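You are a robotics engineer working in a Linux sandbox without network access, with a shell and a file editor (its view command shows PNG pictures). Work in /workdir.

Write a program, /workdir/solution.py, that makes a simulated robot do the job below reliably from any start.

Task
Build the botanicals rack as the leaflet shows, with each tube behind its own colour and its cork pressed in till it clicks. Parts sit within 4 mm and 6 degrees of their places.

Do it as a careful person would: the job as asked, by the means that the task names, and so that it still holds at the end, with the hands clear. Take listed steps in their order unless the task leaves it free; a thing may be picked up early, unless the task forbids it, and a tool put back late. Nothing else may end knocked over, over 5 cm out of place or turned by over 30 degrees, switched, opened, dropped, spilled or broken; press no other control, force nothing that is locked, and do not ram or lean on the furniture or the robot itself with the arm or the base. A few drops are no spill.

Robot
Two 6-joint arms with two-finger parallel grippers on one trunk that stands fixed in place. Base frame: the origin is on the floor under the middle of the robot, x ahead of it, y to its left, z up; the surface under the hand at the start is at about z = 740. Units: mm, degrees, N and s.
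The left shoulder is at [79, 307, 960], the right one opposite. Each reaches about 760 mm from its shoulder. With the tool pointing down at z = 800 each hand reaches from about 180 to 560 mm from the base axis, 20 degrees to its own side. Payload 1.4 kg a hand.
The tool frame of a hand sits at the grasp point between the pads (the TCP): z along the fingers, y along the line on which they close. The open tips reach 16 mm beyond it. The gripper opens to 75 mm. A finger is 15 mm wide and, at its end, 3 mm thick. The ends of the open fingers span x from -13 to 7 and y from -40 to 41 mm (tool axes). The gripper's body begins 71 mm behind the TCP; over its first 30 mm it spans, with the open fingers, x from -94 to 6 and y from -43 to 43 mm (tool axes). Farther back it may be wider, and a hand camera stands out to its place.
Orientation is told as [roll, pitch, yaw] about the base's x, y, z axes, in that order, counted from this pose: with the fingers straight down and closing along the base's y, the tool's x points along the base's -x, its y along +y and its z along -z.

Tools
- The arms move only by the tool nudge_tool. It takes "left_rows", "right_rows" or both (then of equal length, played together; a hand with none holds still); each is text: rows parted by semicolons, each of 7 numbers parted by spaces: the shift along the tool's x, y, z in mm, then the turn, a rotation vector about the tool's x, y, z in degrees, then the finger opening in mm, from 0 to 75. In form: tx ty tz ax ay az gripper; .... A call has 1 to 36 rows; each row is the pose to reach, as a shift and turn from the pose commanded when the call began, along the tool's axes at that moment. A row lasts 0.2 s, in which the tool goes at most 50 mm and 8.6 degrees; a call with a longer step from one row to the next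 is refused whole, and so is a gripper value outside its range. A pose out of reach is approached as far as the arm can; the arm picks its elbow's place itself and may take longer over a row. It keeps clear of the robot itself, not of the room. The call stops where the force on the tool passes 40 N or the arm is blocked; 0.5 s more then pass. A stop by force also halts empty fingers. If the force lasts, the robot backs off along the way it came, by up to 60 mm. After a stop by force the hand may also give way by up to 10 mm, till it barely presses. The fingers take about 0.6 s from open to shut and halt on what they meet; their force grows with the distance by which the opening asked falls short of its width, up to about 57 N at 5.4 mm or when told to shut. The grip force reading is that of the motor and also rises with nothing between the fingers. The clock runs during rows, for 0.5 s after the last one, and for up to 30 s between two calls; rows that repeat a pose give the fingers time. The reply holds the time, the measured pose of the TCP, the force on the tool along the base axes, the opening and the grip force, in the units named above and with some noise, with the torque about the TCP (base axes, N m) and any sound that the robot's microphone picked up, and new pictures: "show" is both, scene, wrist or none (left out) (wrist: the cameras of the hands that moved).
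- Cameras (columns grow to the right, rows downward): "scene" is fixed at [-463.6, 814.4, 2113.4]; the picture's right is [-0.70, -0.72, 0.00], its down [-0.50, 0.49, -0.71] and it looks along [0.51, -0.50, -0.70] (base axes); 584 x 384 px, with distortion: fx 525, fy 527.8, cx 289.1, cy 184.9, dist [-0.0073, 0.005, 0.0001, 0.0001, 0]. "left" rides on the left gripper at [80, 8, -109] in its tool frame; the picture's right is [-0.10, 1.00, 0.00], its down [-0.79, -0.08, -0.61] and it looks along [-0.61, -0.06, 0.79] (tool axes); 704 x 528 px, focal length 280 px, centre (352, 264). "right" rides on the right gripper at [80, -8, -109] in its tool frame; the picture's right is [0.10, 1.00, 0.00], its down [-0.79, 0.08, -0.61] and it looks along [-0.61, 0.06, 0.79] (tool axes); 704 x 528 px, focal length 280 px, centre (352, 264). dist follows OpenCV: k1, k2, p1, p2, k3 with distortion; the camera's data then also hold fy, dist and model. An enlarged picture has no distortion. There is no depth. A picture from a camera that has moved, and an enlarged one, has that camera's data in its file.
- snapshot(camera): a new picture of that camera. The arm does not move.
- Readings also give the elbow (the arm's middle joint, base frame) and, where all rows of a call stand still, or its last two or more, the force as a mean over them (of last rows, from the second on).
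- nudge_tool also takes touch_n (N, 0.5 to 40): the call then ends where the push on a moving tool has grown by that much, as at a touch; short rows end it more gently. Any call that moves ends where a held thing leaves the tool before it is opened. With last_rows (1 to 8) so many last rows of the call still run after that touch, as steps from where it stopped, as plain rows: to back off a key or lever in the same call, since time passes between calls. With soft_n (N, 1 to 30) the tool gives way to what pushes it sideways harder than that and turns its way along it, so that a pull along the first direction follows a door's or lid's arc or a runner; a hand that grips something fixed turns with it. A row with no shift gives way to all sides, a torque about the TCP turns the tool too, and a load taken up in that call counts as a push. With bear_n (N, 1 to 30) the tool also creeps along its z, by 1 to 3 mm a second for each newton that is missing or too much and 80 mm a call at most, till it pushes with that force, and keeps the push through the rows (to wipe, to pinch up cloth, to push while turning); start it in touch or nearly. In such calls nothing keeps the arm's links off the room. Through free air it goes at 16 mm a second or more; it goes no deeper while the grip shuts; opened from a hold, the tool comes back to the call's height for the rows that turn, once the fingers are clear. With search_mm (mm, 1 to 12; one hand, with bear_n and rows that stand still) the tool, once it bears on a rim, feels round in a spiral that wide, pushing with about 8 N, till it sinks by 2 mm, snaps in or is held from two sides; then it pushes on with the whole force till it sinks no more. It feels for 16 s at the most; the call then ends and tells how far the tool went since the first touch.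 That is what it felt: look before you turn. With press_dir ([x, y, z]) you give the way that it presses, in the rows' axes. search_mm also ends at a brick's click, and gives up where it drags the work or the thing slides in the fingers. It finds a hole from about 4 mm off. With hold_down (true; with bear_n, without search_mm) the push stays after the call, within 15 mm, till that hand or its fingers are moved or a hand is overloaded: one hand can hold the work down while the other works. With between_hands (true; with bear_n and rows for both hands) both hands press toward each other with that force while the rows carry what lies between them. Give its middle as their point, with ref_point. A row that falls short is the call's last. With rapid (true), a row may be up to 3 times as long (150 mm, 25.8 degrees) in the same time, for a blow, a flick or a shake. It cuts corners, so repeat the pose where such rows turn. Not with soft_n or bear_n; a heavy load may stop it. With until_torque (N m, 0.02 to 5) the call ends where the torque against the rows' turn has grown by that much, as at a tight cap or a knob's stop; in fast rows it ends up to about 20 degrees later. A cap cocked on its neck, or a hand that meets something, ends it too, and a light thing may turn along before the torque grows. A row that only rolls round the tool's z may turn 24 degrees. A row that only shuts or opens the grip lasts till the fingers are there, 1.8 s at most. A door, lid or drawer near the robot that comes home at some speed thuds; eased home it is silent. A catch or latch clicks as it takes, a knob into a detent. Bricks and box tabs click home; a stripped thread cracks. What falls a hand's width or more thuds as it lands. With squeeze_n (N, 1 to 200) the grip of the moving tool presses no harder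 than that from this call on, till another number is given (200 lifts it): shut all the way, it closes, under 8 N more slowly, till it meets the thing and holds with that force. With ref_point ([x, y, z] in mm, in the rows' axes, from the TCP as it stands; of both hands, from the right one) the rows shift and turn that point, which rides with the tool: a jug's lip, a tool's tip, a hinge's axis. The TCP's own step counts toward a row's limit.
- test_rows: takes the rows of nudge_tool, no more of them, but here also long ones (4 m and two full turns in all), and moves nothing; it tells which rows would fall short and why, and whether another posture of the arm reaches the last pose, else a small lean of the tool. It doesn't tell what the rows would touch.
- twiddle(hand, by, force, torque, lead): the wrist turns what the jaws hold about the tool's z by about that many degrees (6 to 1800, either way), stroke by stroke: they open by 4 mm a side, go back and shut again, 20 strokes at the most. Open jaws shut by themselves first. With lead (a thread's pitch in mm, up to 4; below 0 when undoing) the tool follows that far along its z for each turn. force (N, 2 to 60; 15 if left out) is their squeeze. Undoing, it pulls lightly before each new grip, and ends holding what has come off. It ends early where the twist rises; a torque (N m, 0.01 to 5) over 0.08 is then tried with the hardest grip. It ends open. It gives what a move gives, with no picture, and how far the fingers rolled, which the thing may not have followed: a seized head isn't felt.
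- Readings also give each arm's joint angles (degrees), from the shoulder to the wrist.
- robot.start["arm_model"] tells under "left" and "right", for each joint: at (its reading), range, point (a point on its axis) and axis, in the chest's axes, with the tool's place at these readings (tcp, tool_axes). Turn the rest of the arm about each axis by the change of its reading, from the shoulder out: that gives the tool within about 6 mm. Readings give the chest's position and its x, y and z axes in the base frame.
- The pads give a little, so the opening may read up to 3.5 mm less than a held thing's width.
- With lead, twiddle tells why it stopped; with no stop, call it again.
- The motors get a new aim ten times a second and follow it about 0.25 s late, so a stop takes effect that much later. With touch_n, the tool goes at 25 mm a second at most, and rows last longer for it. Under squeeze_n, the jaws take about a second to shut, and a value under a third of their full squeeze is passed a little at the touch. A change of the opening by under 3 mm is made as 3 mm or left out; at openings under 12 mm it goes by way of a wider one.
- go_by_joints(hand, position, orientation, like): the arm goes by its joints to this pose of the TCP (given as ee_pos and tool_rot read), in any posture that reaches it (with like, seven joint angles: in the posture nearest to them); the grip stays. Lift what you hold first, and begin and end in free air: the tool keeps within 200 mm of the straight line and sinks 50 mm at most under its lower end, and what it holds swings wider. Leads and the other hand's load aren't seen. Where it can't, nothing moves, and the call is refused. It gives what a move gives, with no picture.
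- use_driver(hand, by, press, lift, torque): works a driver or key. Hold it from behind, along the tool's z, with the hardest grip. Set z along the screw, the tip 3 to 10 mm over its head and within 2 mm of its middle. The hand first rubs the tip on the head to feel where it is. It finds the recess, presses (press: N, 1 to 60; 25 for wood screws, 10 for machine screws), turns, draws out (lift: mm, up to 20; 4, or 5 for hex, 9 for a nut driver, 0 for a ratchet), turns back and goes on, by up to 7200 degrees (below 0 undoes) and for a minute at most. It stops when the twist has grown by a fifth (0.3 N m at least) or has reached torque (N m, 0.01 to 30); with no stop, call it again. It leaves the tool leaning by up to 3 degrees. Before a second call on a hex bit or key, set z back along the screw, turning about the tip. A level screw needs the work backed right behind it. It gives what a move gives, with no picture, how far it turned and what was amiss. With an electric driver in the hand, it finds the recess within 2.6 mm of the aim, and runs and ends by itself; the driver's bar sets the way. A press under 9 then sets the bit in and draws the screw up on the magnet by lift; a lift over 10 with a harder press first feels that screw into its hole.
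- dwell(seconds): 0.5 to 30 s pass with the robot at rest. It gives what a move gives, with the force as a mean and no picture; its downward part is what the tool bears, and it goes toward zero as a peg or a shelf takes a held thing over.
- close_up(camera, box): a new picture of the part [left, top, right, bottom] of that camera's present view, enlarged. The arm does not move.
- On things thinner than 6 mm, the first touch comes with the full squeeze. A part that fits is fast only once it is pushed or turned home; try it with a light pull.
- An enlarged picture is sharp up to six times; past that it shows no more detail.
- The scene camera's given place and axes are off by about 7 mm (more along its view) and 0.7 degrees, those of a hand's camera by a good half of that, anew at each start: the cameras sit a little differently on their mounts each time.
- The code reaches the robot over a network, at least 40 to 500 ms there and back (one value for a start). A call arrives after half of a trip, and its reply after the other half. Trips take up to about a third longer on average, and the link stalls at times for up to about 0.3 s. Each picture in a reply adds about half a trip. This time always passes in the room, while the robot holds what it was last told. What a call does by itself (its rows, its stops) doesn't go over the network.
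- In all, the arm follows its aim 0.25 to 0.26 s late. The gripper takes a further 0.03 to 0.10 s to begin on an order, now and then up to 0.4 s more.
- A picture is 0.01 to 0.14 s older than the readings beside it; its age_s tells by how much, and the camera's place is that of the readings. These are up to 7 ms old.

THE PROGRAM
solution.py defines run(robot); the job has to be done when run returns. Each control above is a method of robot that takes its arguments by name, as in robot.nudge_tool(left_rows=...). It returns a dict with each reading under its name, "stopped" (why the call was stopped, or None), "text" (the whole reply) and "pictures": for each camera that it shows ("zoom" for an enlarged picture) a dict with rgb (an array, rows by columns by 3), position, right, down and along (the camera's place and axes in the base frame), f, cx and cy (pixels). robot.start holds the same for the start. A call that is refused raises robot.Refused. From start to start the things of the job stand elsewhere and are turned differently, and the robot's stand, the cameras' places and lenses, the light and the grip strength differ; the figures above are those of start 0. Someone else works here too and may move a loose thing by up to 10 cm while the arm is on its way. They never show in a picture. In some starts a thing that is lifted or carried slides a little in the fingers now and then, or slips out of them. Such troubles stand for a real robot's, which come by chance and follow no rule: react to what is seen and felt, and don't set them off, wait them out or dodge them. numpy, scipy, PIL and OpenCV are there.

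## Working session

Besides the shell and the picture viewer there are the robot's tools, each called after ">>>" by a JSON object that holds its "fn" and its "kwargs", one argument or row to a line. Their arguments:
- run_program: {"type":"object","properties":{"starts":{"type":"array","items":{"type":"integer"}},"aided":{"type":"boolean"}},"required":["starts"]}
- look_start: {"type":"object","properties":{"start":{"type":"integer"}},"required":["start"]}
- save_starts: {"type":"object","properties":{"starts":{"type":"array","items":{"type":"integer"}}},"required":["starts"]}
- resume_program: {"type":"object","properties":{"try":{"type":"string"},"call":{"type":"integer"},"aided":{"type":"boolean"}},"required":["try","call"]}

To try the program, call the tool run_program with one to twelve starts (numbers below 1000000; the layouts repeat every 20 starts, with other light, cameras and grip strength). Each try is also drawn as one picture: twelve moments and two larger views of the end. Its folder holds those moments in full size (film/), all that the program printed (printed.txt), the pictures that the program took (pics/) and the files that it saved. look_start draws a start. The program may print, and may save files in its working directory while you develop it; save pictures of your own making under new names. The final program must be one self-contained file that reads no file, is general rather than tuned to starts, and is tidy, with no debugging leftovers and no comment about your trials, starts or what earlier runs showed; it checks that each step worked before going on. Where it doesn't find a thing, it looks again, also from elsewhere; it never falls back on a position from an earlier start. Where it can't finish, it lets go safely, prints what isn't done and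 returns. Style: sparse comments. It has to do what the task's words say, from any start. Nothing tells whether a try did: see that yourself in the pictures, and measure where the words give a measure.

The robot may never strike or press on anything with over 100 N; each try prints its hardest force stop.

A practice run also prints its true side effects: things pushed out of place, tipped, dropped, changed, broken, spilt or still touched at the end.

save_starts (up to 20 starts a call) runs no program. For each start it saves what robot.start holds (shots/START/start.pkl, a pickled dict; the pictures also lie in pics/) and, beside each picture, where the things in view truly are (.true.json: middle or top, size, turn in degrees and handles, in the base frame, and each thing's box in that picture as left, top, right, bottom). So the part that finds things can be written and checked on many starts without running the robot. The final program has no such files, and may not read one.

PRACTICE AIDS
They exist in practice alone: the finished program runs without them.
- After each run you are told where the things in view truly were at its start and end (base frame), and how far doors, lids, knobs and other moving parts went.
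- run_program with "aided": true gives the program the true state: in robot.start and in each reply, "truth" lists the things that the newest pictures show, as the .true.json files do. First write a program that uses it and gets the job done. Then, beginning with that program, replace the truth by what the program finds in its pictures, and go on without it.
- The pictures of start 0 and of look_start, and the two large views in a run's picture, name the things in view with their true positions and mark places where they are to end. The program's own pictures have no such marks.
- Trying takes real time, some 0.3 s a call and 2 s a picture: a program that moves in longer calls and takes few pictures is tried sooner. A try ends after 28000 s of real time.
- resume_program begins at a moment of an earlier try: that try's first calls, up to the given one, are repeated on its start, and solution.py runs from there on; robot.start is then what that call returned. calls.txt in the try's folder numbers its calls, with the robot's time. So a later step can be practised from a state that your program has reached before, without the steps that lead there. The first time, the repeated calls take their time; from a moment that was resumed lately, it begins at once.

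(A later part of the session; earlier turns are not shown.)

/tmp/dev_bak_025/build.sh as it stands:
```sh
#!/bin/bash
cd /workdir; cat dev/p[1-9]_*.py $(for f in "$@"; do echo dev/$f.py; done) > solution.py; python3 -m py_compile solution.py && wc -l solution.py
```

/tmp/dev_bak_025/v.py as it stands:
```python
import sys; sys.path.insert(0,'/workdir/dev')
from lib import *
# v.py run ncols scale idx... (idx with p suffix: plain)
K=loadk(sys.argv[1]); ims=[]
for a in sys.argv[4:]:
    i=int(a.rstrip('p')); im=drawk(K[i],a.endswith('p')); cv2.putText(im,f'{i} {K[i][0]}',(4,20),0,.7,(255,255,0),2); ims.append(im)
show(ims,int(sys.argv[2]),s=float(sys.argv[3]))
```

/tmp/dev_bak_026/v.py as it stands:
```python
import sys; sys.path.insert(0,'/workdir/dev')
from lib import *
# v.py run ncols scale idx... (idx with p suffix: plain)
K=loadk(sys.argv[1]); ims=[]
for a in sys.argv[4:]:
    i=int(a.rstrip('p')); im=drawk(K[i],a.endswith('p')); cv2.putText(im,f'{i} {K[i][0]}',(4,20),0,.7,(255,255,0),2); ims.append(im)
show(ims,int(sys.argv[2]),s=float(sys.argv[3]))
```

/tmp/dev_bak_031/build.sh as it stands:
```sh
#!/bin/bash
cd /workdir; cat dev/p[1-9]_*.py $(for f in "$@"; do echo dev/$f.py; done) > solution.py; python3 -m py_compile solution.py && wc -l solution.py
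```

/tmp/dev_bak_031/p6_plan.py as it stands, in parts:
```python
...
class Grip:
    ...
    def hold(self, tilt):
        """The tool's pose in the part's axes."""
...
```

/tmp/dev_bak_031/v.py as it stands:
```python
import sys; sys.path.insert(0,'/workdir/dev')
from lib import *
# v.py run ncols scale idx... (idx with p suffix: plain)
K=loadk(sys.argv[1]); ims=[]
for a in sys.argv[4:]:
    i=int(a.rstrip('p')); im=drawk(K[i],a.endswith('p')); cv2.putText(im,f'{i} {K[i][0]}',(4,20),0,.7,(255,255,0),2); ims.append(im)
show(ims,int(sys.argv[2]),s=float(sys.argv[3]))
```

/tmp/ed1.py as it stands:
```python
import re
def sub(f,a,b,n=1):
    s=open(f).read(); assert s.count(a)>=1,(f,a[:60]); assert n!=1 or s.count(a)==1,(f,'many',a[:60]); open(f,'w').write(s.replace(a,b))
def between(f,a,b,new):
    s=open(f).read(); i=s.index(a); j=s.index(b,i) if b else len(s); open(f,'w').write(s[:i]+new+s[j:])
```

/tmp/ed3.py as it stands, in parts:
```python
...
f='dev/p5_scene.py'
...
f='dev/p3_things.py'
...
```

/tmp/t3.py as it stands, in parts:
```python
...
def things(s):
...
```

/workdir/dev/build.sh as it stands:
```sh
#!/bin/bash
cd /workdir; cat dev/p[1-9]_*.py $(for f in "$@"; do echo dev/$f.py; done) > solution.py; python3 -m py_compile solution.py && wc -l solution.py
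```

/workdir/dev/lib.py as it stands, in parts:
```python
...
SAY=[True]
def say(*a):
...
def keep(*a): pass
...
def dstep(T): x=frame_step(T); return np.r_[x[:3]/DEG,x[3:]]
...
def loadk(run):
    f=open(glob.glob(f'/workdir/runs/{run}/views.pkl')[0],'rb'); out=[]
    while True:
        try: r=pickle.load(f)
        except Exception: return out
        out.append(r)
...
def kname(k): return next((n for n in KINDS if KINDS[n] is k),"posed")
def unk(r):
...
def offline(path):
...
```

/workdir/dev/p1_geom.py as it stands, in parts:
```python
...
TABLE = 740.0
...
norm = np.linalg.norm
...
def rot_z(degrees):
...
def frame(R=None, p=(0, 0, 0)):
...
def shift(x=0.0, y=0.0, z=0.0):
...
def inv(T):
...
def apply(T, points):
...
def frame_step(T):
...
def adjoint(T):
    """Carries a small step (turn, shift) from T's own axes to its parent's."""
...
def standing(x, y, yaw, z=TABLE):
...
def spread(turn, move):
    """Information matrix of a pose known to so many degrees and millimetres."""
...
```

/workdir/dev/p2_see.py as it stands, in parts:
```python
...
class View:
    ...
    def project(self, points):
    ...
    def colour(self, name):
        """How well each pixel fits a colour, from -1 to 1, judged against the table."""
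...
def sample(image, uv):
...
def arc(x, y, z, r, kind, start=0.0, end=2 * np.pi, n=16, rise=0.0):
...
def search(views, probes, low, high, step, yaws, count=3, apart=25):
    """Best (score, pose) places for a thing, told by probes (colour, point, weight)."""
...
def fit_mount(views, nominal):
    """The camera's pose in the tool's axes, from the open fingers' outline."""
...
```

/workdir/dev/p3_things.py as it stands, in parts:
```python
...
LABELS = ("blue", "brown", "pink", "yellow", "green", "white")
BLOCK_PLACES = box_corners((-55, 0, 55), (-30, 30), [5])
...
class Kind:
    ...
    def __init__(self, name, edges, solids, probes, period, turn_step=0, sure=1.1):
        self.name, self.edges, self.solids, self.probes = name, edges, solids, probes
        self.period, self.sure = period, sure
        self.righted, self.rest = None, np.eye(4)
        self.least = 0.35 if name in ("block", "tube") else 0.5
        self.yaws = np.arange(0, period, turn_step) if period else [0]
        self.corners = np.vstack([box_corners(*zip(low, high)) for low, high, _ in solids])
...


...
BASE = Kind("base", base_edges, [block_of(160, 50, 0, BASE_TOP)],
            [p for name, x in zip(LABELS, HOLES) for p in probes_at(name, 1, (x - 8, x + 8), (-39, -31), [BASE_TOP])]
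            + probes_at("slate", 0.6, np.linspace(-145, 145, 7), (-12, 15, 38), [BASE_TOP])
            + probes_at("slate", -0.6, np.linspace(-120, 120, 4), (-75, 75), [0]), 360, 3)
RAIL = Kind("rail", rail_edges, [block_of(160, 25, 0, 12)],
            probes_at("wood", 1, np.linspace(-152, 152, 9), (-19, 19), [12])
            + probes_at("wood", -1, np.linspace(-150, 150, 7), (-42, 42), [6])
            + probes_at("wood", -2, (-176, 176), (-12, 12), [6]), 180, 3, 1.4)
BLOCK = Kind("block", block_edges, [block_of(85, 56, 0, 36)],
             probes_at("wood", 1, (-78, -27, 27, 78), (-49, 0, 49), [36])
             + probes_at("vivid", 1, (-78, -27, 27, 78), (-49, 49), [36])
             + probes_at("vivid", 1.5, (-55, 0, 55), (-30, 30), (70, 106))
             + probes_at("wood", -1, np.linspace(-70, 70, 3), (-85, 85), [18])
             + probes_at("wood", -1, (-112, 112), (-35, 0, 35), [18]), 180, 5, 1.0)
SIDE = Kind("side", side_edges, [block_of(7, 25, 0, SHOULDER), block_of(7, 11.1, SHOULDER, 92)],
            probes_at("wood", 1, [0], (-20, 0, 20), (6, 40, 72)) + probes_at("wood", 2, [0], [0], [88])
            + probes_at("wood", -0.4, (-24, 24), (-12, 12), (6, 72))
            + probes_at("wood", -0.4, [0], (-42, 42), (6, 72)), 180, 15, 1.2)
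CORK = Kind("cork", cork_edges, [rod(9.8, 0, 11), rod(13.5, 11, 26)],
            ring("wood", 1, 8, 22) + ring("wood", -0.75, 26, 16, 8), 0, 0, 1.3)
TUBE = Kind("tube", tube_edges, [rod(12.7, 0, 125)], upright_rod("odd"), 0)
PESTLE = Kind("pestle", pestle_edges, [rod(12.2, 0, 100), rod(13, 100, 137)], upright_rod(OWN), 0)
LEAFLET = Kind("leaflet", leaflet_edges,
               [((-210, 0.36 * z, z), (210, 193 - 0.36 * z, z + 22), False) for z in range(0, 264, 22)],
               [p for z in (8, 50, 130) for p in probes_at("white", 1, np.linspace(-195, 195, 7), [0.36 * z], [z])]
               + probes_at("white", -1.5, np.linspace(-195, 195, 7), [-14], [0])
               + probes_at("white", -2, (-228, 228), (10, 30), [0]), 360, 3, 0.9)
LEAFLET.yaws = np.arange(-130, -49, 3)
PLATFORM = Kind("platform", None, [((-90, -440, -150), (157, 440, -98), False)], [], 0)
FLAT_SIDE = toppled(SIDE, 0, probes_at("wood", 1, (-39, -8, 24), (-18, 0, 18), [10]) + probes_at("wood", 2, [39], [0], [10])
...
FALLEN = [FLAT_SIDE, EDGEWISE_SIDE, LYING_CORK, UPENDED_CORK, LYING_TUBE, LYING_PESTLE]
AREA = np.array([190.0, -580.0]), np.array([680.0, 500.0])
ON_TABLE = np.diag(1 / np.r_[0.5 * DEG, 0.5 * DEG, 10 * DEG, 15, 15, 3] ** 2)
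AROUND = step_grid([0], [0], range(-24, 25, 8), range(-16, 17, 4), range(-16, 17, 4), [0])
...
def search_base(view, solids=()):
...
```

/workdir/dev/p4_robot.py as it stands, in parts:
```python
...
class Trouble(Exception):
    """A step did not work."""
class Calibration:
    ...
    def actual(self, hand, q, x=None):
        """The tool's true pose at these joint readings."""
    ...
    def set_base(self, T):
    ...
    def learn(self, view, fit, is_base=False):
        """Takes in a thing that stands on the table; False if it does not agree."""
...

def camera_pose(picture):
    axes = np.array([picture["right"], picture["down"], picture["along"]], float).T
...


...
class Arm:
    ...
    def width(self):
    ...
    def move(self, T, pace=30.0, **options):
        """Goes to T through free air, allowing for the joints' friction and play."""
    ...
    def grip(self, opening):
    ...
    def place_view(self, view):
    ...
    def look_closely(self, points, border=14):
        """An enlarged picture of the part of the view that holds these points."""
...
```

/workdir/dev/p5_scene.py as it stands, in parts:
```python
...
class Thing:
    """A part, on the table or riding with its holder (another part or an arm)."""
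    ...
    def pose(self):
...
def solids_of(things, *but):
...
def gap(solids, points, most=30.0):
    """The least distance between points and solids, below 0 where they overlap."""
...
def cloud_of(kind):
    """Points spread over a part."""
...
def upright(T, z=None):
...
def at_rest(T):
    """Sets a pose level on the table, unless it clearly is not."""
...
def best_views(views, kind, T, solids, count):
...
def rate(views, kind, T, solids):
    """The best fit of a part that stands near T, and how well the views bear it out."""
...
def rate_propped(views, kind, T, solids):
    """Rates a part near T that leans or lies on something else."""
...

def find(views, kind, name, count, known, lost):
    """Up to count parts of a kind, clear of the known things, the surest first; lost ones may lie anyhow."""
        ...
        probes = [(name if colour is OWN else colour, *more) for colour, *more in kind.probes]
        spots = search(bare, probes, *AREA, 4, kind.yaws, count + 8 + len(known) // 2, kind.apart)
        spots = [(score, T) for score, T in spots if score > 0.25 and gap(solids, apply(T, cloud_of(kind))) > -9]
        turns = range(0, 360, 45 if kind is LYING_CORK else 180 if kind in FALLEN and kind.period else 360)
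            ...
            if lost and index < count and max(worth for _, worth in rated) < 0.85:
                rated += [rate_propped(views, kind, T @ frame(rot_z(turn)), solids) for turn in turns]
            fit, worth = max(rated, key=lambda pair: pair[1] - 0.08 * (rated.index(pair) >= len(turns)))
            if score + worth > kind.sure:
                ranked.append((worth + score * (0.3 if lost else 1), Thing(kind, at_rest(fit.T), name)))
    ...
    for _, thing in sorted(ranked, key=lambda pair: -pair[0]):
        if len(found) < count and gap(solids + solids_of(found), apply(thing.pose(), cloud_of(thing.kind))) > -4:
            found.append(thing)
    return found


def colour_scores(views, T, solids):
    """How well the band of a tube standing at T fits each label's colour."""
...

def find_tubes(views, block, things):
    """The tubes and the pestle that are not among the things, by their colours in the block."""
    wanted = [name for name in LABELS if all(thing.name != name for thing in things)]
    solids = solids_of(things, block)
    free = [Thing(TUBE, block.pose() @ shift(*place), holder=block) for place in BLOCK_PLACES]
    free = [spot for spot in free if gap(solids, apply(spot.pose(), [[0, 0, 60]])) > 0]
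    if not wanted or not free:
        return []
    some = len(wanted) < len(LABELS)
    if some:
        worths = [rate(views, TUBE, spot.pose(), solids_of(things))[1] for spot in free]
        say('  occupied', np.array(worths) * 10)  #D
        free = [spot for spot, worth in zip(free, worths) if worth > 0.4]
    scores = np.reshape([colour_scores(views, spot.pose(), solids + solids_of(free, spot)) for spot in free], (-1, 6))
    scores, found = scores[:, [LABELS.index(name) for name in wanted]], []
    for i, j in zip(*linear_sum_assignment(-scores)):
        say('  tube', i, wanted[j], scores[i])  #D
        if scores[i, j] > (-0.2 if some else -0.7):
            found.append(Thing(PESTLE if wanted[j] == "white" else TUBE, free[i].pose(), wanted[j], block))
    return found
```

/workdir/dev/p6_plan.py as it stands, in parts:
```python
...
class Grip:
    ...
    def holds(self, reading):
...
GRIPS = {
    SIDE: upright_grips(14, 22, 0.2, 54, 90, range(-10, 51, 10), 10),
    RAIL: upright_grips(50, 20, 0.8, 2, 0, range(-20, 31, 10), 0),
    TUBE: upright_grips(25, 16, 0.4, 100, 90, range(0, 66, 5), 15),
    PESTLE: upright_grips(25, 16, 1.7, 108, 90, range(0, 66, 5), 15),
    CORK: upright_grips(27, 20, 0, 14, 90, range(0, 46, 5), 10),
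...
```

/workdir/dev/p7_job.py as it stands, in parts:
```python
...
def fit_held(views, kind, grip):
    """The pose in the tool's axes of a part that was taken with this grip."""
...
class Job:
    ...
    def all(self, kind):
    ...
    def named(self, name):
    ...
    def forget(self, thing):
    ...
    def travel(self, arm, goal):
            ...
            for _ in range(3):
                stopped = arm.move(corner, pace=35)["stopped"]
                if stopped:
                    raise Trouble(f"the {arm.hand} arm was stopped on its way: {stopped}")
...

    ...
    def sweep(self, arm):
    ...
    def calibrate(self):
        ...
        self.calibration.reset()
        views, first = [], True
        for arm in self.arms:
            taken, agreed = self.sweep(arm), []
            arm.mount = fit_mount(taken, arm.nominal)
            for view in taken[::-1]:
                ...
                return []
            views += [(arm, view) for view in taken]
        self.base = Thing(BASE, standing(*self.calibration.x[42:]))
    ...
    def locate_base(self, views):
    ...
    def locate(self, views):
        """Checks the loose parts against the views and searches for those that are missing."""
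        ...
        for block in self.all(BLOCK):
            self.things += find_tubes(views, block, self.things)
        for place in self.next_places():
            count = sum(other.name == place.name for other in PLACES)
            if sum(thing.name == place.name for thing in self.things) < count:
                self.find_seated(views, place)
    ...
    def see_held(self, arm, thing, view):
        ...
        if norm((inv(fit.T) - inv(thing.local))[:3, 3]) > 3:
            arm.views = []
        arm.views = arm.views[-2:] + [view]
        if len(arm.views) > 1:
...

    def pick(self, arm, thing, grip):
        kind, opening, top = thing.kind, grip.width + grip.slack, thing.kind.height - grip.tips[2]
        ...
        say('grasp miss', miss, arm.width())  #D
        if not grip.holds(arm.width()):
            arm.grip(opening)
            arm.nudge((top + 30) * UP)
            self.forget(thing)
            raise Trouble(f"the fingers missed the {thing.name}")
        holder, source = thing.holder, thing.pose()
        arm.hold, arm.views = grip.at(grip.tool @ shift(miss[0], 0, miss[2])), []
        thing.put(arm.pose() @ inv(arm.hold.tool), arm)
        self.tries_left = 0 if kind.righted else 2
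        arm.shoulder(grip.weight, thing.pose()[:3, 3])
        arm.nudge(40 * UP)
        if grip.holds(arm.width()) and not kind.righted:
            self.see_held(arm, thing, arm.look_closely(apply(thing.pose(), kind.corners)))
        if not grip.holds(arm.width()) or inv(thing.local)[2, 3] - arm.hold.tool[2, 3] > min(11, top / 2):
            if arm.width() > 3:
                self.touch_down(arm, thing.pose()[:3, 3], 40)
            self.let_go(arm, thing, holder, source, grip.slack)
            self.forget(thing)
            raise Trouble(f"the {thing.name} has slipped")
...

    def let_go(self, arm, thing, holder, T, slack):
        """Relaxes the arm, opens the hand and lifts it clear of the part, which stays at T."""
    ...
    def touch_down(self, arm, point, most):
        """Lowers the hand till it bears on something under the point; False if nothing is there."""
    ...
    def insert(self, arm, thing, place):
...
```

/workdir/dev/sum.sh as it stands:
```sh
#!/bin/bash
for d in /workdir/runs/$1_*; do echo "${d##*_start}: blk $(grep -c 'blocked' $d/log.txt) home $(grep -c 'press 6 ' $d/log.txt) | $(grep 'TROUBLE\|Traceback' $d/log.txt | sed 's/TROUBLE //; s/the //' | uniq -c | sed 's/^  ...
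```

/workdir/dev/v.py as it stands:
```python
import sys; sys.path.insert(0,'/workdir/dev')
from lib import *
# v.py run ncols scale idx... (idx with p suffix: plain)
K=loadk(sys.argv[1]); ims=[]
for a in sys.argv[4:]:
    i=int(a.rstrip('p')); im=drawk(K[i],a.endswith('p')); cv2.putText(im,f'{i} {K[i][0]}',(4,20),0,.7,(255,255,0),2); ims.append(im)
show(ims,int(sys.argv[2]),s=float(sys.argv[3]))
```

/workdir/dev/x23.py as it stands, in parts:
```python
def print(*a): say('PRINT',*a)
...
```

View /tmp/m.png

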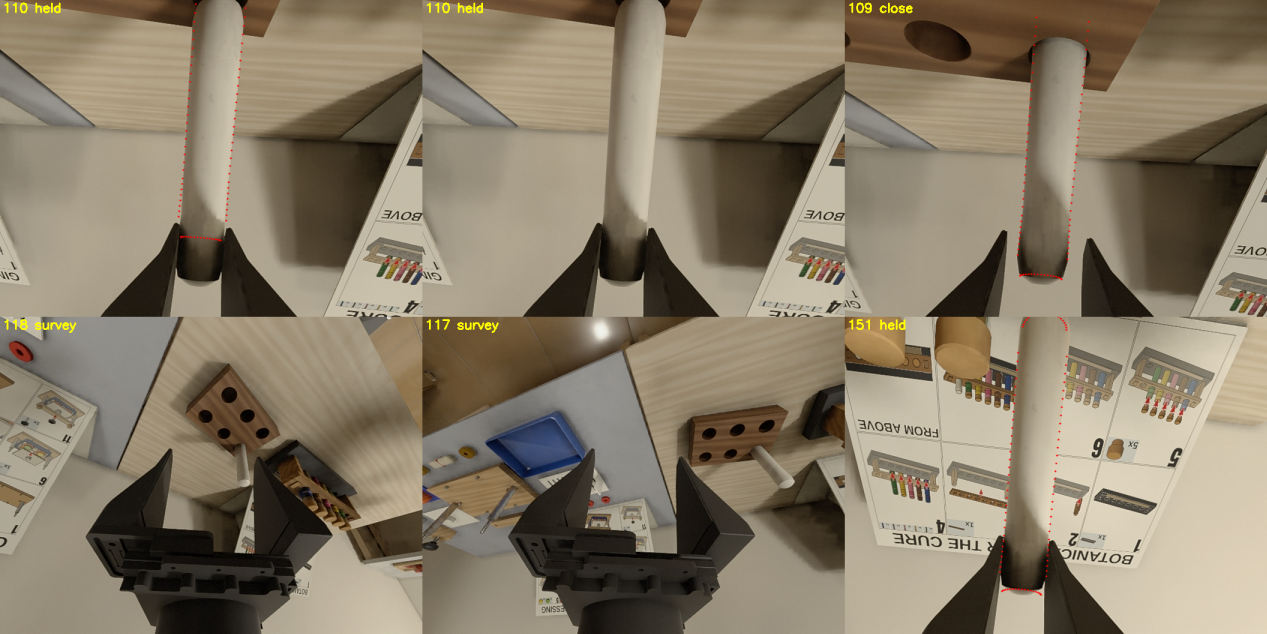

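```bash
cd /workdir && cat > /tmp/e98.py <<'EOF'
import sys; sys.path.insert(0,'/tmp')
from ed1 import *
J='/workdir/dev/p7_job.py'; S='/workdir/dev/p5_scene.py'; T='/workdir/dev/p3_things.py'
# re-grip
sub(J,"    def pick(self, arm, thing, grip):","    def pick(self, arm, thing, grip, wary=True):")
between(J,"        if grip.holds(arm.width()) and not kind.righted:\n","    def let_go(",
'''        if not grip.holds(arm.width()):
            if arm.width() > 3:
                self.touch_down(arm, thing.pose()[:3, 3], 40)
            self.let_go(arm, thing, holder, source, grip.slack)
            self.forget(thing)
            raise Trouble(f"the {thing.name} has slipped")
        if wary and not kind.righted:
            view = arm.look_closely(apply(thing.pose(), kind.corners))
            fit = fit_held([view], kind, arm.hold)
            say('  lifted', fit.good, fit.count, dstep(arm.hold.tool @ fit.T))  #D
            keep('held', view, kname(kind), arm.pose() @ fit.T, self.base.pose(), arm.hold.tool)  #D
            if -(arm.hold.tool @ fit.T)[2, 3] > min(11, top / 2):
                say('TROUBLE regrip', thing.name)  #D
                self.touch_down(arm, thing.pose()[:3, 3], 40)
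                self.let_go(arm, thing, holder, source, grip.slack)
                self.pick(arm, thing, grip, False)

''')
# slow descents
sub(J,"""                stopped = arm.move(corner, pace=35)["stopped"]
""","""                way_to = corner[:3, 3] - arm.pose()[:3, 3]
                stopped = arm.move(corner, pace=14 if norm(way_to[:2]) < -way_to[2] else 35)["stopped"]
""")
sub(J,"way_to","leg",n=0)
# calibration: best fit first
between(J,"            taken, agreed = self.sweep(arm), []\n","            views += [(arm, view)",
'''            taken = self.sweep(arm)
            arm.mount = fit_mount(taken, arm.nominal)
            seen = [(view, search_base(arm.place_view(view))) for view in taken]
            seen = sorted((pair for pair in seen if pair[1].good > 0.6 and pair[1].count > 100),
                          key=lambda pair: -pair[1].good * pair[1].count)
            if seen and not views:
                self.calibration.set_base(seen[0][1].T)
            agreed = [self.calibration.learn(view, fit, True) for view, fit in seen]
            say('  learn', arm.hand, agreed, [(round(fit.good, 2), fit.count) for _, fit in seen])  #D
            if sum(agreed) < 2 or not all(agreed[:2]):
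                return []
''')
sub(J,"        views, first = [], True\n","        views = []\n")
# block must be known
sub(J,"""            self.things += find_tubes(views, block, self.things)
""","""            self.things += find_tubes(views, block, self.things)
        if not self.all(BLOCK):
            raise Trouble("the filling block was not found")
""")
# find
sub(S,"def find(views, kind, name, count, known, lost):",'''def has_room(kind, T, things, depth):
    """Whether a part at T reaches less than depth into the things; the leaflet's place is known too roughly for that."""
    cloud = apply(T, cloud_of(kind))
    return all(gap(solids_of([thing]), cloud.mean(0)[None] if LEAFLET in (kind, thing.kind) else cloud) > -depth
               for thing in things)


def is_borne(kind, T, solids):
    """Whether a part at T is level on the table or has something to lean on."""
    return at_rest(T) is not T or gap(solids, apply(T, cloud_of(kind))) < 8


def find(views, kind, name, count, known, lost):''')
sub(S,"search(bare, probes, *AREA, 4,","search(bare, probes, *kind.area, 4,")
sub(S,"if score > 0.25 and gap(solids, apply(T, cloud_of(kind))) > -9]","if score > 0.25 and has_room(kind, T, known, 9)]")
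sub(S,"""                rated += [rate_propped(views, kind, T @ frame(rot_z(turn)), solids) for turn in turns]
""","""                propped = [rate_propped(views, kind, T @ frame(rot_z(turn)), solids) for turn in turns]
                rated += [(fit, worth) for fit, worth in propped if is_borne(kind, fit.T, solids)]
""")
sub(S,"            if score + worth > kind.sure:","            if score + worth > kind.sure and worth > kind.least:")
sub(S,"gap(solids + solids_of(found), apply(thing.pose(), cloud_of(thing.kind))) > -4:","has_room(thing.kind, thing.pose(), known + found, 4):")
sub(T,"""        self.least = 0.35 if name in ("block", "tube") else 0.5
""","""        self.least = 0.35 if name in ("block", "tube", "leaflet") else 0.5
        self.area = (190, -580), (680, 500)
""")
sub(T,"LEAFLET.yaws = np.arange(-130, -49, 3)\n","LEAFLET.yaws, LEAFLET.area = np.arange(-130, -49, 3), ((420, -350), (740, 350))\n")
sub(T,"AREA = np.array([190.0, -580.0]), np.array([680.0, 500.0])\n","")
EOF
python3 /tmp/e98.py; grep -n "AREA" dev/p*.py; grep -n "is_base\|\.learn(" dev/p*.py; grep -h "find block" runs/0*/log.txt | awk '$4+$5>1{print $5}' | sort -n | head -5 | tr '\n' ' '; for k in rail side cork; do grep -h "find $k $k" runs/0[234]*/log.txt | awk -v k=$k '{s=(k=="rail")?1.4:(k=="side")?1.2:1.3} $4+$5>s{print $4+$5":"$5}' | sort -n | head -8 | tr '\n' ' '; echo; done
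cat > /tmp/t99.py <<'EOF'
import sys; sys.path.insert(0,'/workdir/dev')
from lib import *
import re as _re
SAY[0]=False
for run,a in [('040_start153',111),('040_start153',124),('040_start153',136),('040_start153',0),('040_start158',0),('040_start150',0),('039_start140',0),('038_start143',0)]:
    log=open(f'/workdir/runs/{run}/log.txt').read()
    m=_re.search(r'TRUE filling block \[(\S+) (\S+) \S+\] (\S+)',log)
    K=[k for k in loadk(run)[a:a+12] if k[0]=='survey']
    V=[unk(k) for k in K]; T=standing(*map(float,m.groups())); T=rate(V,BLOCK,T,[])[0].T
    out=[];w=[];wp=[]
    for p in BLOCK_PLACES:
        t=[]
        for v in best_views(V,BLOCK,T,[],4):
            uv=v.project(apply(T,arc(p[0],p[1],36,5,0,n=6)[:,:3])); ok=sample(v.free,uv)>.9; v.colour('wood')
            t+=list((sample(v.tones,uv)-v.table)[ok][:,0])
        out.append(np.median(t)); S=solids_of([Thing(BLOCK,T)])
        w.append(rate(V,TUBE,T@shift(*p),S)[1]); wp.append(rate(V,PESTLE,T@shift(*p),S)[1])
    print(run,np.array(out),np.array(w),np.array(wp))
EOF
python3 /tmp/t99.py
```

```text
dev/p4_robot.py:46:    def learn(self, view, fit, is_base=False):
dev/p4_robot.py:49:        rows = list(range(6)) if is_base else [0, 1, 5]
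dev/p4_robot.py:53:            level = standing(*x[42:]) if is_base else standing(T[0, 3], T[1, 3], yaw_of(T))
dev/p7_job.py:155:            agreed = [self.calibration.learn(view, fit, True) for view, fit in seen]
0.81 0.84 0.84 0.84 0.86 1.67:0.99 1.7:0.99 1.7:1.00 1.71:0.89 1.72:0.97 1.74:1.00 1.74:1.00 1.75:0.94 
1.35:0.75 1.41:0.82 1.41:0.91 1.42:0.82 1.49:0.83 1.49:0.86 1.5:0.84 1.5:0.85 
1.35:0.76 1.44:0.95 1.45:0.82 1.46:0.76 1.46:0.93 1.48:0.78 1.48:0.93 1.49:0.92 
040_start153 [-2.8  -0.66 -2.79 -2.71 -2.5  -2.36] [0.36 0.4  0.32 0.27 0.27 0.2 ] [0.49 0.97 0.38 0.33 0.38 0.34]
040_start153 [-2.59 -0.31 -2.27 -2.13 -2.05 -1.78] [0.36 0.4  0.3  0.26 0.31 0.23] [0.36 0.93 0.35 0.3  0.31 0.24]
040_start153 [-2.94 -0.71 -2.85 -2.75 -2.52 -2.44] [0.38 0.41 0.34 0.23 0.29 0.23] [0.47 0.96 0.39 0.28 0.36 0.31]
040_start153 [-0.94 -0.66 -0.87 -2.03 -0.4  -1.04] [0.81 0.38 0.85 0.84 0.88 0.9 ] [0.69 0.89 0.83 0.71 0.7  0.72]
040_start158 [-0.71 -0.36 -0.76 -1.35 -0.49 -1.  ] [0.75 0.4  0.79 0.81 0.74 0.93] [0.61 0.89 0.75 0.63 0.56 0.59]
040_start150 [-1.2  -0.78 -1.03 -1.92 -0.51 -1.12] [0.88 0.32 0.64 0.79 0.67 0.9 ] [0.72 0.75 0.61 0.62 0.67 0.52]
039_start140 [-0.82 -2.06 -1.86 -1.74 -0.56 -1.05] [0.83 0.3  0.48 0.95 0.78 0.98] [0.78 0.43 0.49 0.59 0.71 0.76]
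038_start143 [-0.79 -1.94 -0.91 -1.88 -0.77 -1.34] [0.84 0.37 0.83 0.52 0.95 0.98] [0.73 0.43 0.82 0.5  0.49 0.7 ]
```

```bash
cd /workdir && cat > /tmp/e99.py <<'EOF'
import sys; sys.path.insert(0,'/tmp')
from ed1 import *
J='/workdir/dev/p7_job.py'; S='/workdir/dev/p5_scene.py'; R='/workdir/dev/p4_robot.py'
between(S,"def find_tubes(",None,'''def find_tubes(views, block, things):
    """The tubes and the pestle that are not among the things, by their colours in the block."""
    wanted = [name for name in LABELS if all(thing.name != name for thing in things)]
    solids = solids_of(things, block)
    free = [Thing(TUBE, block.pose() @ shift(*place), holder=block) for place in BLOCK_PLACES]
    free = [spot for spot in free if gap(solids, apply(spot.pose(), [[0, 0, 60]])) > 0]
    if not wanted or not free:
        return []
    kinds = [PESTLE if name == "white" else TUBE for name in wanted]
    scores = np.array([colour_scores(views, spot.pose(), solids + solids_of(free, spot)) for spot in free])
    scores, least = scores[:, [LABELS.index(name) for name in wanted]], -0.7
    if len(wanted) < len(LABELS):
        empty = {kind: [rate(views, kind, spot.pose(), solids_of(things))[1] < 0.55 for spot in free]
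                 for kind in set(kinds)}
        scores, least = np.where(np.transpose([empty[kind] for kind in kinds]), -1, scores), -0.3
    say('  tubes', wanted, scores)  #D
    return [Thing(kinds[j], free[i].pose(), wanted[j], block)
            for i, j in zip(*linear_sum_assignment(-scores)) if scores[i, j] > least]
''')
between(R,"    def learn(self","def camera_pose",'''    def learn(self, view, fit):
        """Takes in a sighting of the base; False if it does not agree with the earlier ones."""
        held = inv(view.cam @ inv(view.mount)) @ fit.T

        def miss(x):
            return frame_step(inv(standing(*x[42:])) @ self.actual(view.hand, view.q, x) @ held)

        carry = adjoint(inv(held))
        noise = carry @ self.WOBBLE @ carry.T + 4 * np.linalg.inv(fit.info + spread(30, 100))
        x = self.x
        for _ in range(2):
            error = miss(x)
            H = np.zeros((6, 45))
            for i in np.r_[self.span[view.hand], 42:45]:
                H[:, i] = (miss(x + 0.01 * np.eye(45)[i]) - error) / 0.01
            error = error + H @ (self.x - x)
            weight = np.linalg.inv(H @ self.P @ H.T + noise)
            gain = self.P @ H.T @ weight
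            x = self.x - gain @ error
        if error @ weight @ error > 60:
            return False
        self.x, self.P = x, self.P - gain @ H @ self.P
        self.P = (self.P + self.P.T) / 2
        return True


''')
sub(J,"learn(view, fit, True)","learn(view, fit)")
EOF
python3 /tmp/e99.py; dev/sum.sh 040; python3 /tmp/t83.py 040 | tail -30; for s in 150 153 154 155 161; do grep -A3 "^grasp miss" runs/040_start$s/log.txt >/dev/null; awk '/^grasp miss/{f=1} /^PLAN|^RELAY/{n=$2} f&&/^  held/{printf "%s %s %s; ", n,$2,$10; f=0} END{print ""}' runs/040_start$s/log.txt; done
```

```text
150: blk 6 home 5 | 
151: blk 0 home 0 | 
152: blk 0 home 0 | 
153: blk 4 home 5 | white has slipped;white is not where it was;no white was found within reach;
154: blk 1 home 5 | 
155: blk 4 home 5 | base was not seen well enough;
156: blk 0 home 0 | 
157: blk 0 home 0 | 
158: blk 6 home 0 | rail is not where it was;no blue was found within reach;right arm was stopped on its way: stopped in row 5 (right hand): the force on the tool passed its limit at 48 N (the readings are from after the stop); the commande
159: blk 0 home 0 | 
160: blk 0 home 0 | 
161: blk 3 home 5 | rail is not where it was;
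side 12 10 ['n13', 'n8', 'n6', 'n7', 'n6', 'n4', 'n5', 'n4', 'n8', 'n8']
tube 30 5 150r30 z17 n2 0.1,-1.9 | 150r25 z15 n1 -2.2,-1.2 | 153r35 z91 n2 0.2,-2.0 | 155r25 z8 n1 0.9,-0.4 | 161r25 z8 n1 0.1,-1.8
cork 25 3 150l15 z10 n7 -0.1,7.1 | 153l20 z10 n10 0.1,4.2 | 155l10 z8 n9 0.0,0.4
white 6 2 150r25 z85 n4 -0.1,-6.7 | 150r25 z9 n8 -0.1,-6.2
side 0.78 1.8]; side 0.99 0.4]; rail 0.91 -0.3]; blue 0.72 1.3]; brown 0.85 0.4]; pink 0.90 0.3]; yellow 0.66 1.1]; green 0.84 -0.0]; cork 0.62 -0.5]; cork 0.68 -0.3]; cork 0.81 -0.2]; cork 0.86 -0.2]; cork 0.97 -0.2]; white 0.72 -0.0]; 
side 0.82 1.0]; side 0.86 -0.1]; side 0.81 1.8]; rail 0.99 -0.2]; green 0.91 -0.2]; yellow 0.89 0.2]; pink 0.94 0.3]; brown 0.95 0.4]; blue 0.76 1.2]; cork 0.61 -0.3]; cork 0.51 -0.4]; cork 0.55 -1.2]; cork 0.53 -0.3]; cork 0.74 -0.3]; white 0.56 -23.1]; white 0.52 2.3]; 
side 0.85 -0.2]; side 0.75 0.1]; side 0.87 -0.6]; rail 0.98 -0.7]; blue 0.85 0.0]; brown 0.91 0.0]; pink 0.96 0.0]; yellow 0.97 0.3]; green 0.93 0.3]; cork 0.50 0.0]; cork 0.82 -0.3]; cork 0.91 -0.8]; cork 0.94 -0.3]; cork 0.88 -0.7]; white 0.78 -0.5]; 
side 0.97 -0.3]; side 0.93 0.1]; side 0.98 -0.1]; rail 0.97 -1.0]; blue 0.82 -0.0]; brown 0.95 0.3]; pink 0.79 0.1]; yellow 0.94 0.1]; green 0.95 0.5]; cork 0.61 0.2]; cork 0.74 -0.1]; cork 0.80 -0.9]; cork 0.97 -0.2]; cork 0.88 -0.4]; white 0.75 0.4]; 
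side 0.93 1.4]; side 0.91 0.8]; side 0.91 -0.1]; rail 0.90 -0.4]; blue 0.62 0.1]; brown 0.93 0.2]; pink 0.65 1.0]; yellow 0.89 0.4]; green 0.91 -0.0]; cork 0.76 -0.5]; cork 0.82 -0.1]; cork 0.97 -0.9]; cork 0.88 -1.1]; cork 0.76 -0.2]; white 0.75 0.4]; 
```

```bash
cd /workdir && n=$(grep -n "PLAN green" runs/040_start158/log.txt | head -1 | cut -d: -f1); tail -n +$n runs/040_start158/log.txt | grep "PLAN\|TROUBLE\|grasp\|GRIPPED\|OPEN\|  held\|  at \|blocked\|CAUGHT\|mounted" | cut -c1-110 | head -36;  tail -n +$n runs/040_start158/log.txt | grep "creep\|feel\|TROUBLE" | awk '/TROUBLE/{exit} {print}' | cut -c1-90 | sed -n '1,8p;16,20p;$p'
```

```text
PLAN green right 40.00 12.57
grasp miss [-0.2 0.1 0.1] 24.00
   GRIPPED green [-2.5 -13.8 5.0] z 802.95 w 24.00
  held 0.63 94 1 [0.2 -1.0 0.0 1.6 -0.2 4.5]
  mounted rail 0.89 236 [0.1 0.1 -0.0 -0.1 -0.0 -0.1]
  held 0.61 106 1 [-2.2 -0.4 0.0 0.8 -4.3 -3.4]
  at 36 [-3.0 -0.1 0.2 0.5 -5.5 111.0]
  mounted rail 0.96 213 [0.0 0.1 0.0 -0.1 -0.0 -0.1]
  held 0.60 93 1 [-0.0 0.3 0.0 -0.4 -1.7 4.6]
  at 20 [2.1 0.7 0.1 0.4 2.0 115.0]
  mounted rail 0.91 264 [0.0 0.1 0.0 -0.1 -0.0 -0.1]
  held 0.60 186 2 [0.1 0.3 0.0 -0.4 -1.7 4.7]
  at 9 [0.2 -0.0 0.1 -0.8 -0.2 99.1]
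  @147 blocked
TROUBLE the green does not go in
  mounted rail 0.93 225 [0.0 0.1 0.0 -0.1 -0.0 -0.1]
  held 0.56 279 3 [0.2 0.3 -0.0 -0.5 -1.3 4.6]
  at 36 [-0.6 -0.8 -0.1 3.0 0.0 121.6]
  mounted rail 0.90 253 [0.1 0.1 0.0 -0.1 0.0 -0.1]
  held 0.57 279 3 [0.1 1.0 -0.0 -1.6 -1.5 4.6]
  at 20 [-0.3 0.3 0.2 0.5 -0.6 107.2]
  mounted rail 0.89 262 [0.1 0.1 0.0 -0.1 0.0 -0.1]
  held 0.58 106 1 [-4.3 0.6 -0.0 -1.2 -4.5 -3.9]
  at 9 [-4.4 -0.1 0.1 0.9 -2.3 90.0]
  @157 blocked
TROUBLE the green does not go in
  held 0.54 94 1 [0.4 0.4 -0.0 -0.9 0.5 4.4]
OPEN green [-2.5 -0.6] [-13.3 22.3 -24.9]
TROUBLE the green is not where it was
grasp miss [-0.1 0.3 0.7] 23.40
   GRIPPED green [-10.0 -2.4 -2.0] z 753.98 w 23.40
  held 0.38 68 1 [-0.0 -0.1 -0.1 1.6 0.1 1.0]
OPEN green [-0.3 0.0] [-0.2 -0.8 3.3]
grasp miss [0.2 0.1 -0.5] 23.70
   GRIPPED green [-7.1 -3.7 2.5] z 749.54 w 23.70
  held 0.65 91 1 [-0.4 7.3 0.0 -14.3 -0.9 5.8]
   creep [-0.8 -0.2 99.1] [0.2 -0.1 -1.9] [0.2 -0.0 0.1]
   creep [-0.9 -0.1 97.8] [0.5 -0.2 -3.5] [0.2 0.0 0.0]
   creep [-0.9 -0.8 92.8] [0.7 -0.2 -1.7] [0.0 -0.1 0.1]
   creep [-0.8 -0.7 91.0] [0.7 -0.1 -2.8] [0.0 -0.1 0.1]
   creep [-0.9 0.6 88.4] [1.0 -0.5 -3.2] [0.2 0.0 0.1]
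   feel [0.0 0.0] [0.0 0.0 1.7] [-1.7 1.4 88.1]
   feel [0.0 0.0] [0.5 -0.4 1.7] [-1.5 1.6 88.2]
   feel [0.0 0.0] [0.7 -0.7 1.7] [1.3 -0.9 88.2]
   feel [0.0 -7.0] [-0.0 -1.4 1.7] [0.8 -7.1 88.0]
   feel [0.0 -7.0] [-0.2 -0.9 1.7] [1.7 -9.3 88.4]
   feel [0.0 -7.0] [-0.7 -0.2 1.7] [-0.7 -9.3 88.4]
   feel [0.0 6.0] [0.0 0.0 1.7] [1.8 -9.7 87.5]
   feel [0.0 6.0] [-0.7 0.6 1.7] [-1.0 -7.2 88.0]
   feel [3.0 4.0] [-0.1 0.1 1.7] [3.4 3.9 88.1]
```

```bash
cd /workdir && grep GRIPPED runs/040_start158/log.txt | head -8 | cut -c1-60; python3 dev/v.py 040_start158 4 0.5 143 144 146p 147
```

```text
   GRIPPED side [2.7 0.1 -0.0] z 786.01 w 13.10
   GRIPPED side [0.3 2.2 -0.7] z 786.69 w 13.10
   GRIPPED side [3.0 -3.5 -0.8] z 786.84 w 13.10
   GRIPPED rail [-0.3 -3.0 -0.6] z 746.58 w 49.30
   GRIPPED yellow [-4.0 -6.2 -0.1] z 808.08 w 24.00
   GRIPPED pink [-2.6 1.0 -1.4] z 809.35 w 24.00
   GRIPPED green [-2.5 -13.8 5.0] z 802.95 w 24.00
   GRIPPED green [-10.0 -2.4 -2.0] z 753.98 w 23.40
```

View /tmp/m.png

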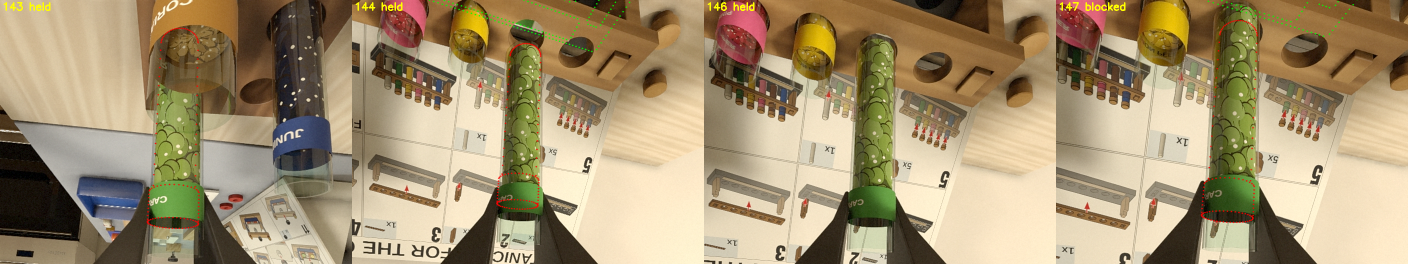

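```bash
cd /workdir && cat > /tmp/t100.py <<'EOF'
import sys; sys.path.insert(0,'/workdir/dev')
from lib import *
import time
SAY[0]=False
for d in sorted(glob.glob('/workdir/runs/040*/views.pkl'))[int(sys.argv[1])::2]:
    run=d.split('/')[-2]; K=loadk(run)[:12]
    if len(K)<12: continue
    job=offline(d.replace('views.pkl','ck0.pkl')); V=[unk(k) for k in K]; job.surveys=1; t=time.time()
    job.base=Thing(BASE,upright(max((search_base(v) for v in V[2:6]),key=lambda f:f.good*f.count).T,TABLE)); job.things.append(job.base)
    job.locate(V); print(run,len(job.things),job.named('leaflet').pose()[:2,3],round(time.time()-t))
EOF
(python3 /tmp/t100.py 0 & python3 /tmp/t100.py 1; wait) 2>&1 | tail -20; dev/build.sh dbg
```

```text
040_start153 18 [649.16 112.77] 5
040_start155 18 [ 619.47 -118.57] 6
040_start161 18 [529.93  24.69] 4
040_start150 18 [613.49  93.42] 5
040_start152 18 [566.41  64.24] 4
040_start154 18 [548.07 -36.24] 5
040_start156 18 [ 610.39 -114.52] 6
040_start158 18 [576.48 -38.73] 5
040_start160 18 [645.53  84.37] 4
2268 solution.py
```

>>> {"fn": "run_program", "kwargs": {
  "starts": [162,163,164,165,166,167,168,169,171,172,176,158],
  "aided": true
}}

```text
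start 162: the simulator could not run this start; take another

start 163: the simulator could not run this start; take another

start 164: the simulator could not run this start; take another

start 165: the simulator could not run this start; take another

start 166: the simulator could not run this start; take another

start 167: the program did not end by itself; ended at 51 s after 27 calls; force stops 0; side effects: none; picture: runs/041_start167/film.png
truly, at the start (base frame, mm): slate rack base middle [366.0, -41.0, 752.0], turned -95.0 degrees; rack side middle [253.0, 161.0, 786.0], turned -108.0 degrees; rack side middle [305.0, 266.0, 786.0], turned -67.0 degrees; holed rail middle [231.0, -35.0, 746.0], turned -94.0 degrees; juniper tube middle [360.0, -322.0, 807.0], turned -54.0 degrees; coriander tube middle [279.0, -312.0, 807.0], turned -54.0 degrees; pink pepper tube middle [392.0, -367.0, 807.0], turned -54.0 degrees; lemon peel tube middle [343.0, -402.0, 807.0], turned -54.0 degrees; cardamom tube middle [311.0, -357.0, 807.0], turned -54.0 degrees; pestle middle [327.0, -277.0, 813.0], turned -54.0 degrees; cork middle [319.0, 210.0, 753.0], turned -85.0 degrees; cork middle [401.0, 174.0, 753.0], turned -107.0 degrees; cork middle [376.0, 345.0, 753.0], turned -109.0 degrees; cork middle [481.0, 259.0, 753.0], turned 129.0 degrees; cork middle [316.0, 155.0, 753.0], turned -96.0 degrees; filling block middle [335.0, -339.0, 758.0], turned -54.0 degrees
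truly, at the end (base frame, mm): slate rack base middle [366.0, -41.0, 752.0], turned -95.0 degrees; rack side middle [253.0, 161.0, 786.0], turned -108.0 degrees; rack side middle [305.0, 266.0, 786.0], turned -67.0 degrees; holed rail middle [231.0, -35.0, 746.0], turned -94.0 degrees; juniper tube middle [360.0, -322.0, 807.0], turned -54.0 degrees; coriander tube middle [279.0, -312.0, 807.0], turned -54.0 degrees; pink pepper tube middle [392.0, -367.0, 807.0], turned -54.0 degrees; lemon peel tube middle [343.0, -402.0, 807.0], turned -54.0 degrees; cardamom tube middle [311.0, -357.0, 807.0], turned -54.0 degrees; pestle middle [327.0, -277.0, 813.0], turned -54.0 degrees; cork middle [319.0, 210.0, 753.0], turned -85.0 degrees; cork middle [401.0, 174.0, 753.0], turned -107.0 degrees; cork middle [376.0, 345.0, 753.0], turned -109.0 degrees; cork middle [481.0, 259.0, 753.0], turned 129.0 degrees; cork middle [316.0, 155.0, 753.0], turned -96.0 degrees; filling block middle [335.0, -339.0, 758.0], turned -54.0 degrees

start 168: the simulator could not run this start; take another

start 169: the simulator could not run this start; take another

start 171: the simulator could not run this start; take another

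start 172: the simulator could not run this start; take another

start 176: the program ran to its end; ended at 2048 s after 942 calls; force stops 0; side effects: none; picture: runs/041_start176/film.png
truly, at the start (base frame, mm): slate rack base middle [505.0, -3.0, 752.0], turned -90.0 degrees; rack side middle [335.0, 220.0, 786.0], turned -106.0 degrees; rack side middle [405.0, 254.0, 786.0], turned -81.0 degrees; holed rail middle [356.0, 15.0, 746.0], turned -90.0 degrees; juniper tube middle [410.0, -360.0, 807.0], turned -90.0 degrees; coriander tube middle [350.0, -305.0, 807.0], turned -90.0 degrees; pink pepper tube middle [411.0, -415.0, 807.0], turned -90.0 degrees; lemon peel tube middle [351.0, -415.0, 807.0], turned -90.0 degrees; cardamom tube middle [350.0, -360.0, 807.0], turned -90.0 degrees; pestle middle [410.0, -305.0, 813.0], turned -90.0 degrees; cork middle [422.0, 140.0, 753.0], turned -91.0 degrees; cork middle [478.0, 249.0, 753.0], turned -64.0 degrees; cork middle [399.0, 333.0, 753.0], turned -92.0 degrees; cork middle [579.0, 203.0, 753.0], turned -30.0 degrees; cork middle [648.0, 196.0, 753.0], turned 79.0 degrees; filling block middle [380.0, -360.0, 758.0], turned -90.0 degrees
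truly, at the end (base frame, mm): slate rack base middle [505.0, -3.0, 752.0], turned -90.0 degrees; rack side middle [505.0, 137.0, 796.0], turned -90.0 degrees; rack side middle [505.0, -143.0, 796.0], turned -90.0 degrees; holed rail middle [504.0, -3.0, 832.0], turned -90.0 degrees; juniper tube middle [505.0, 102.0, 812.0], turned 41.0 degrees; coriander tube middle [504.0, 61.0, 812.0], turned 22.0 degrees; pink pepper tube middle [505.0, 19.0, 812.0], turned -63.0 degrees; lemon peel tube middle [505.0, -23.0, 812.0], turned -85.0 degrees; cardamom tube middle [505.0, -65.0, 812.0], turned 13.0 degrees; pestle middle [505.0, -108.0, 818.0], turned -30.0 degrees; cork middle [505.0, 19.0, 876.0], turned -102.0 degrees; cork middle [505.0, -23.0, 876.0], turned -93.0 degrees; cork middle [505.0, 102.0, 876.0], turned -123.0 degrees; cork middle [504.0, 61.0, 876.0], turned -50.0 degrees; cork middle [505.0, -65.0, 876.0], turned 48.0 degrees; filling block middle [380.0, -360.0, 758.0], turned -90.0 degrees
Trouble: the rail is not where it was
Trouble: no clear way for the hand
Trouble: the hand does not get to the cork
Trouble: the hand does not get to the cork

start 158: the simulator could not run this start; take another
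```

```bash
cd /workdir; free -m; for s in runs/041_*; do echo "${s##*_} $(grep -c '^ #' $s/log.txt) $(tail -1 $s/log.txt | cut -c1-60) | $(tail -2 $s/printed.txt | cut -c1-200)"; done; du -sh runs /tmp; ps aux --sort=-rss | head -5 | cut -c1-150; cat > /tmp/t101.py <<'EOF'
import sys; sys.path.insert(0,'/workdir/dev')
import resource
def mem(t): print(t,resource.getrusage(resource.RUSAGE_SELF).ru_maxrss//1024)
import numpy,scipy.optimize,cv2; mem('imports')
from lib import *
mem('lib'); SAY[0]=False
run='040_start153'; K=loadk(run)[:12]; mem('k')
job=offline(f'/workdir/runs/{run}/ck0.pkl'); V=[unk(k) for k in K]; job.surveys=1; mem('views')
fit_mount(V[:6],job.arms[0].nominal); mem('mount')
job.base=Thing(BASE,upright(max((search_base(v) for v in V),key=lambda f:f.good*f.count).T,TABLE)); job.things.append(job.base); mem('base')
job.locate_base(V); mem('lb')
job.locate(V); mem('loc')
for k in (SIDE,RAIL,TUBE,CORK,PESTLE): fit_held(V[:3],k,GRIPS[k][2]); mem(k.name)
EOF
python3 /tmp/t101.py
```

```text
               total        used        free      shared  buff/cache   available
Mem:            3984         345        3625          13         239        3639
Swap:              0           0           0
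start158 26   find leaflet leaflet 0.60 0.43 [582.9 -39.7 739.9] -89.40  | 
start162 27   base 0.97 2032 [-0.0 0.0 0.0 -0.2 0.0 0.3] | 
start163 27   @11 survey | 
start164 27   find side side 0.56 0.96 [266.6 160.6 738.7] 77.46 0.07 | 
start165 26  #26 snapshot  | 
start166 27   find rail rail 0.58 0.62 [312.5 -74.0 738.0] 91.24 0.14 | 
start167 27   @11 survey | 
start168 27   find rail rail 0.46 0.70 [345.0 41.1 741.5] 85.00 0.13 | 
start169 27   find leaflet leaflet 0.43 0.54 [633.5 -80.2 739.9] -86.88  | 
start171 27   find leaflet leaflet 0.51 0.61 [649.4 -202.9 740.2] -85.81 | 
start172 27   find side side 0.57 0.85 [304.7 215.8 739.1] 72.94 0.25 | 
start176 942  #942 r 18 [294.3 40.2 -274.6 30.8 21.4 79.4 33.0]  -> [291. | Trouble: the hand does not get to the cork
Trouble: the hand does not get to the cork
3.7G	runs
29M	/tmp
USER       PID %CPU %MEM    VSZ   RSS TTY      STAT START   TIME COMMAND
root         1  1.0  0.3  65908 13532 ?        S<Ll 06:03   2:46 /process_api --firecracker-init --addr 0.0.0.0:2024 --max-ws-buffer-size 32768 --bloc
agent     1973  0.0  0.1   7112  4236 ?        R    10:26   0:00 ps aux --sort=-rss
agent     1975  0.0  0.0   7696  3388 ?        S    10:26   0:00 cut -c1-150
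imports 89
lib 97
k 172
views 279
mount 345du: cannot read directory '/tmp/line_io_timeout_responses/own': Permission denied
du: cannot read directory '/tmp/bash_tool_8a241fbb-6b5b-49e6-8ba4-bba771b4ad8a': Permission denied
Traceback (most recent call last):
  File "/tmp/t101.py", line 10, in <module>
    job.base=Thing(BASE,upright(max((search_base(v) for v in V),key=lambda f:f.good*f.count).T,TABLE)); job.things.append(job.base); mem('base')
                                ~~~^^^^^^^^^^^^^^^^^^^^^^^^^^^^^^^^^^^^^^^^^^^^^^^^^^^^^^^^^
  File "/tmp/t101.py", line 10, in <genexpr>
    job.base=Thing(BASE,upright(max((search_base(v) for v in V),key=lambda f:f.good*f.count).T,TABLE)); job.things.append(job.base); mem('base')
                                     ~~~~~~~~~~~^^^
  File "/workdir/dev/p3_things.py", line 185, in search_base
    for _, T in search([view], BASE.probes, (220, -300), (680, 260), 4, BASE.yaws, 2):
                ~~~~~~^^^^^^^^^^^^^^^^^^^^^^^^^^^^^^^^^^^^^^^^^^^^^^^^^^^^^^^^^^^^^^^
  File "/workdir/dev/p2_see.py", line 325, in search
    uv, seen = view.level(TABLE + z, np.array(low) - pad * step, tuple(shape + 2 * pad), step)
               ~~~~~~~~~~^^^^^^^^^^^^^^^^^^^^^^^^^^^^^^^^^^^^^^^^^^^^^^^^^^^^^^^^^^^^^^^^^^^^^
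  File "/workdir/dev/p2_see.py", line 80, in level
    return uv, sample(self.free, uv) * (X[..., 2] > 20)
               ~~~~~~^^^^^^^^^^^^^^^
  File "/workdir/dev/p2_see.py", line 88, in sample
    out = cv2.remap(image, flat[..., 0], flat[..., 1], cv2.INTER_LINEAR)
cv2.error: OpenCV(4.12.0) /io/opencv/modules/imgproc/src/imgwarp.cpp:694: error: (-215:Assertion failed) !ssize.empty() in function 'remapBilinear'
```

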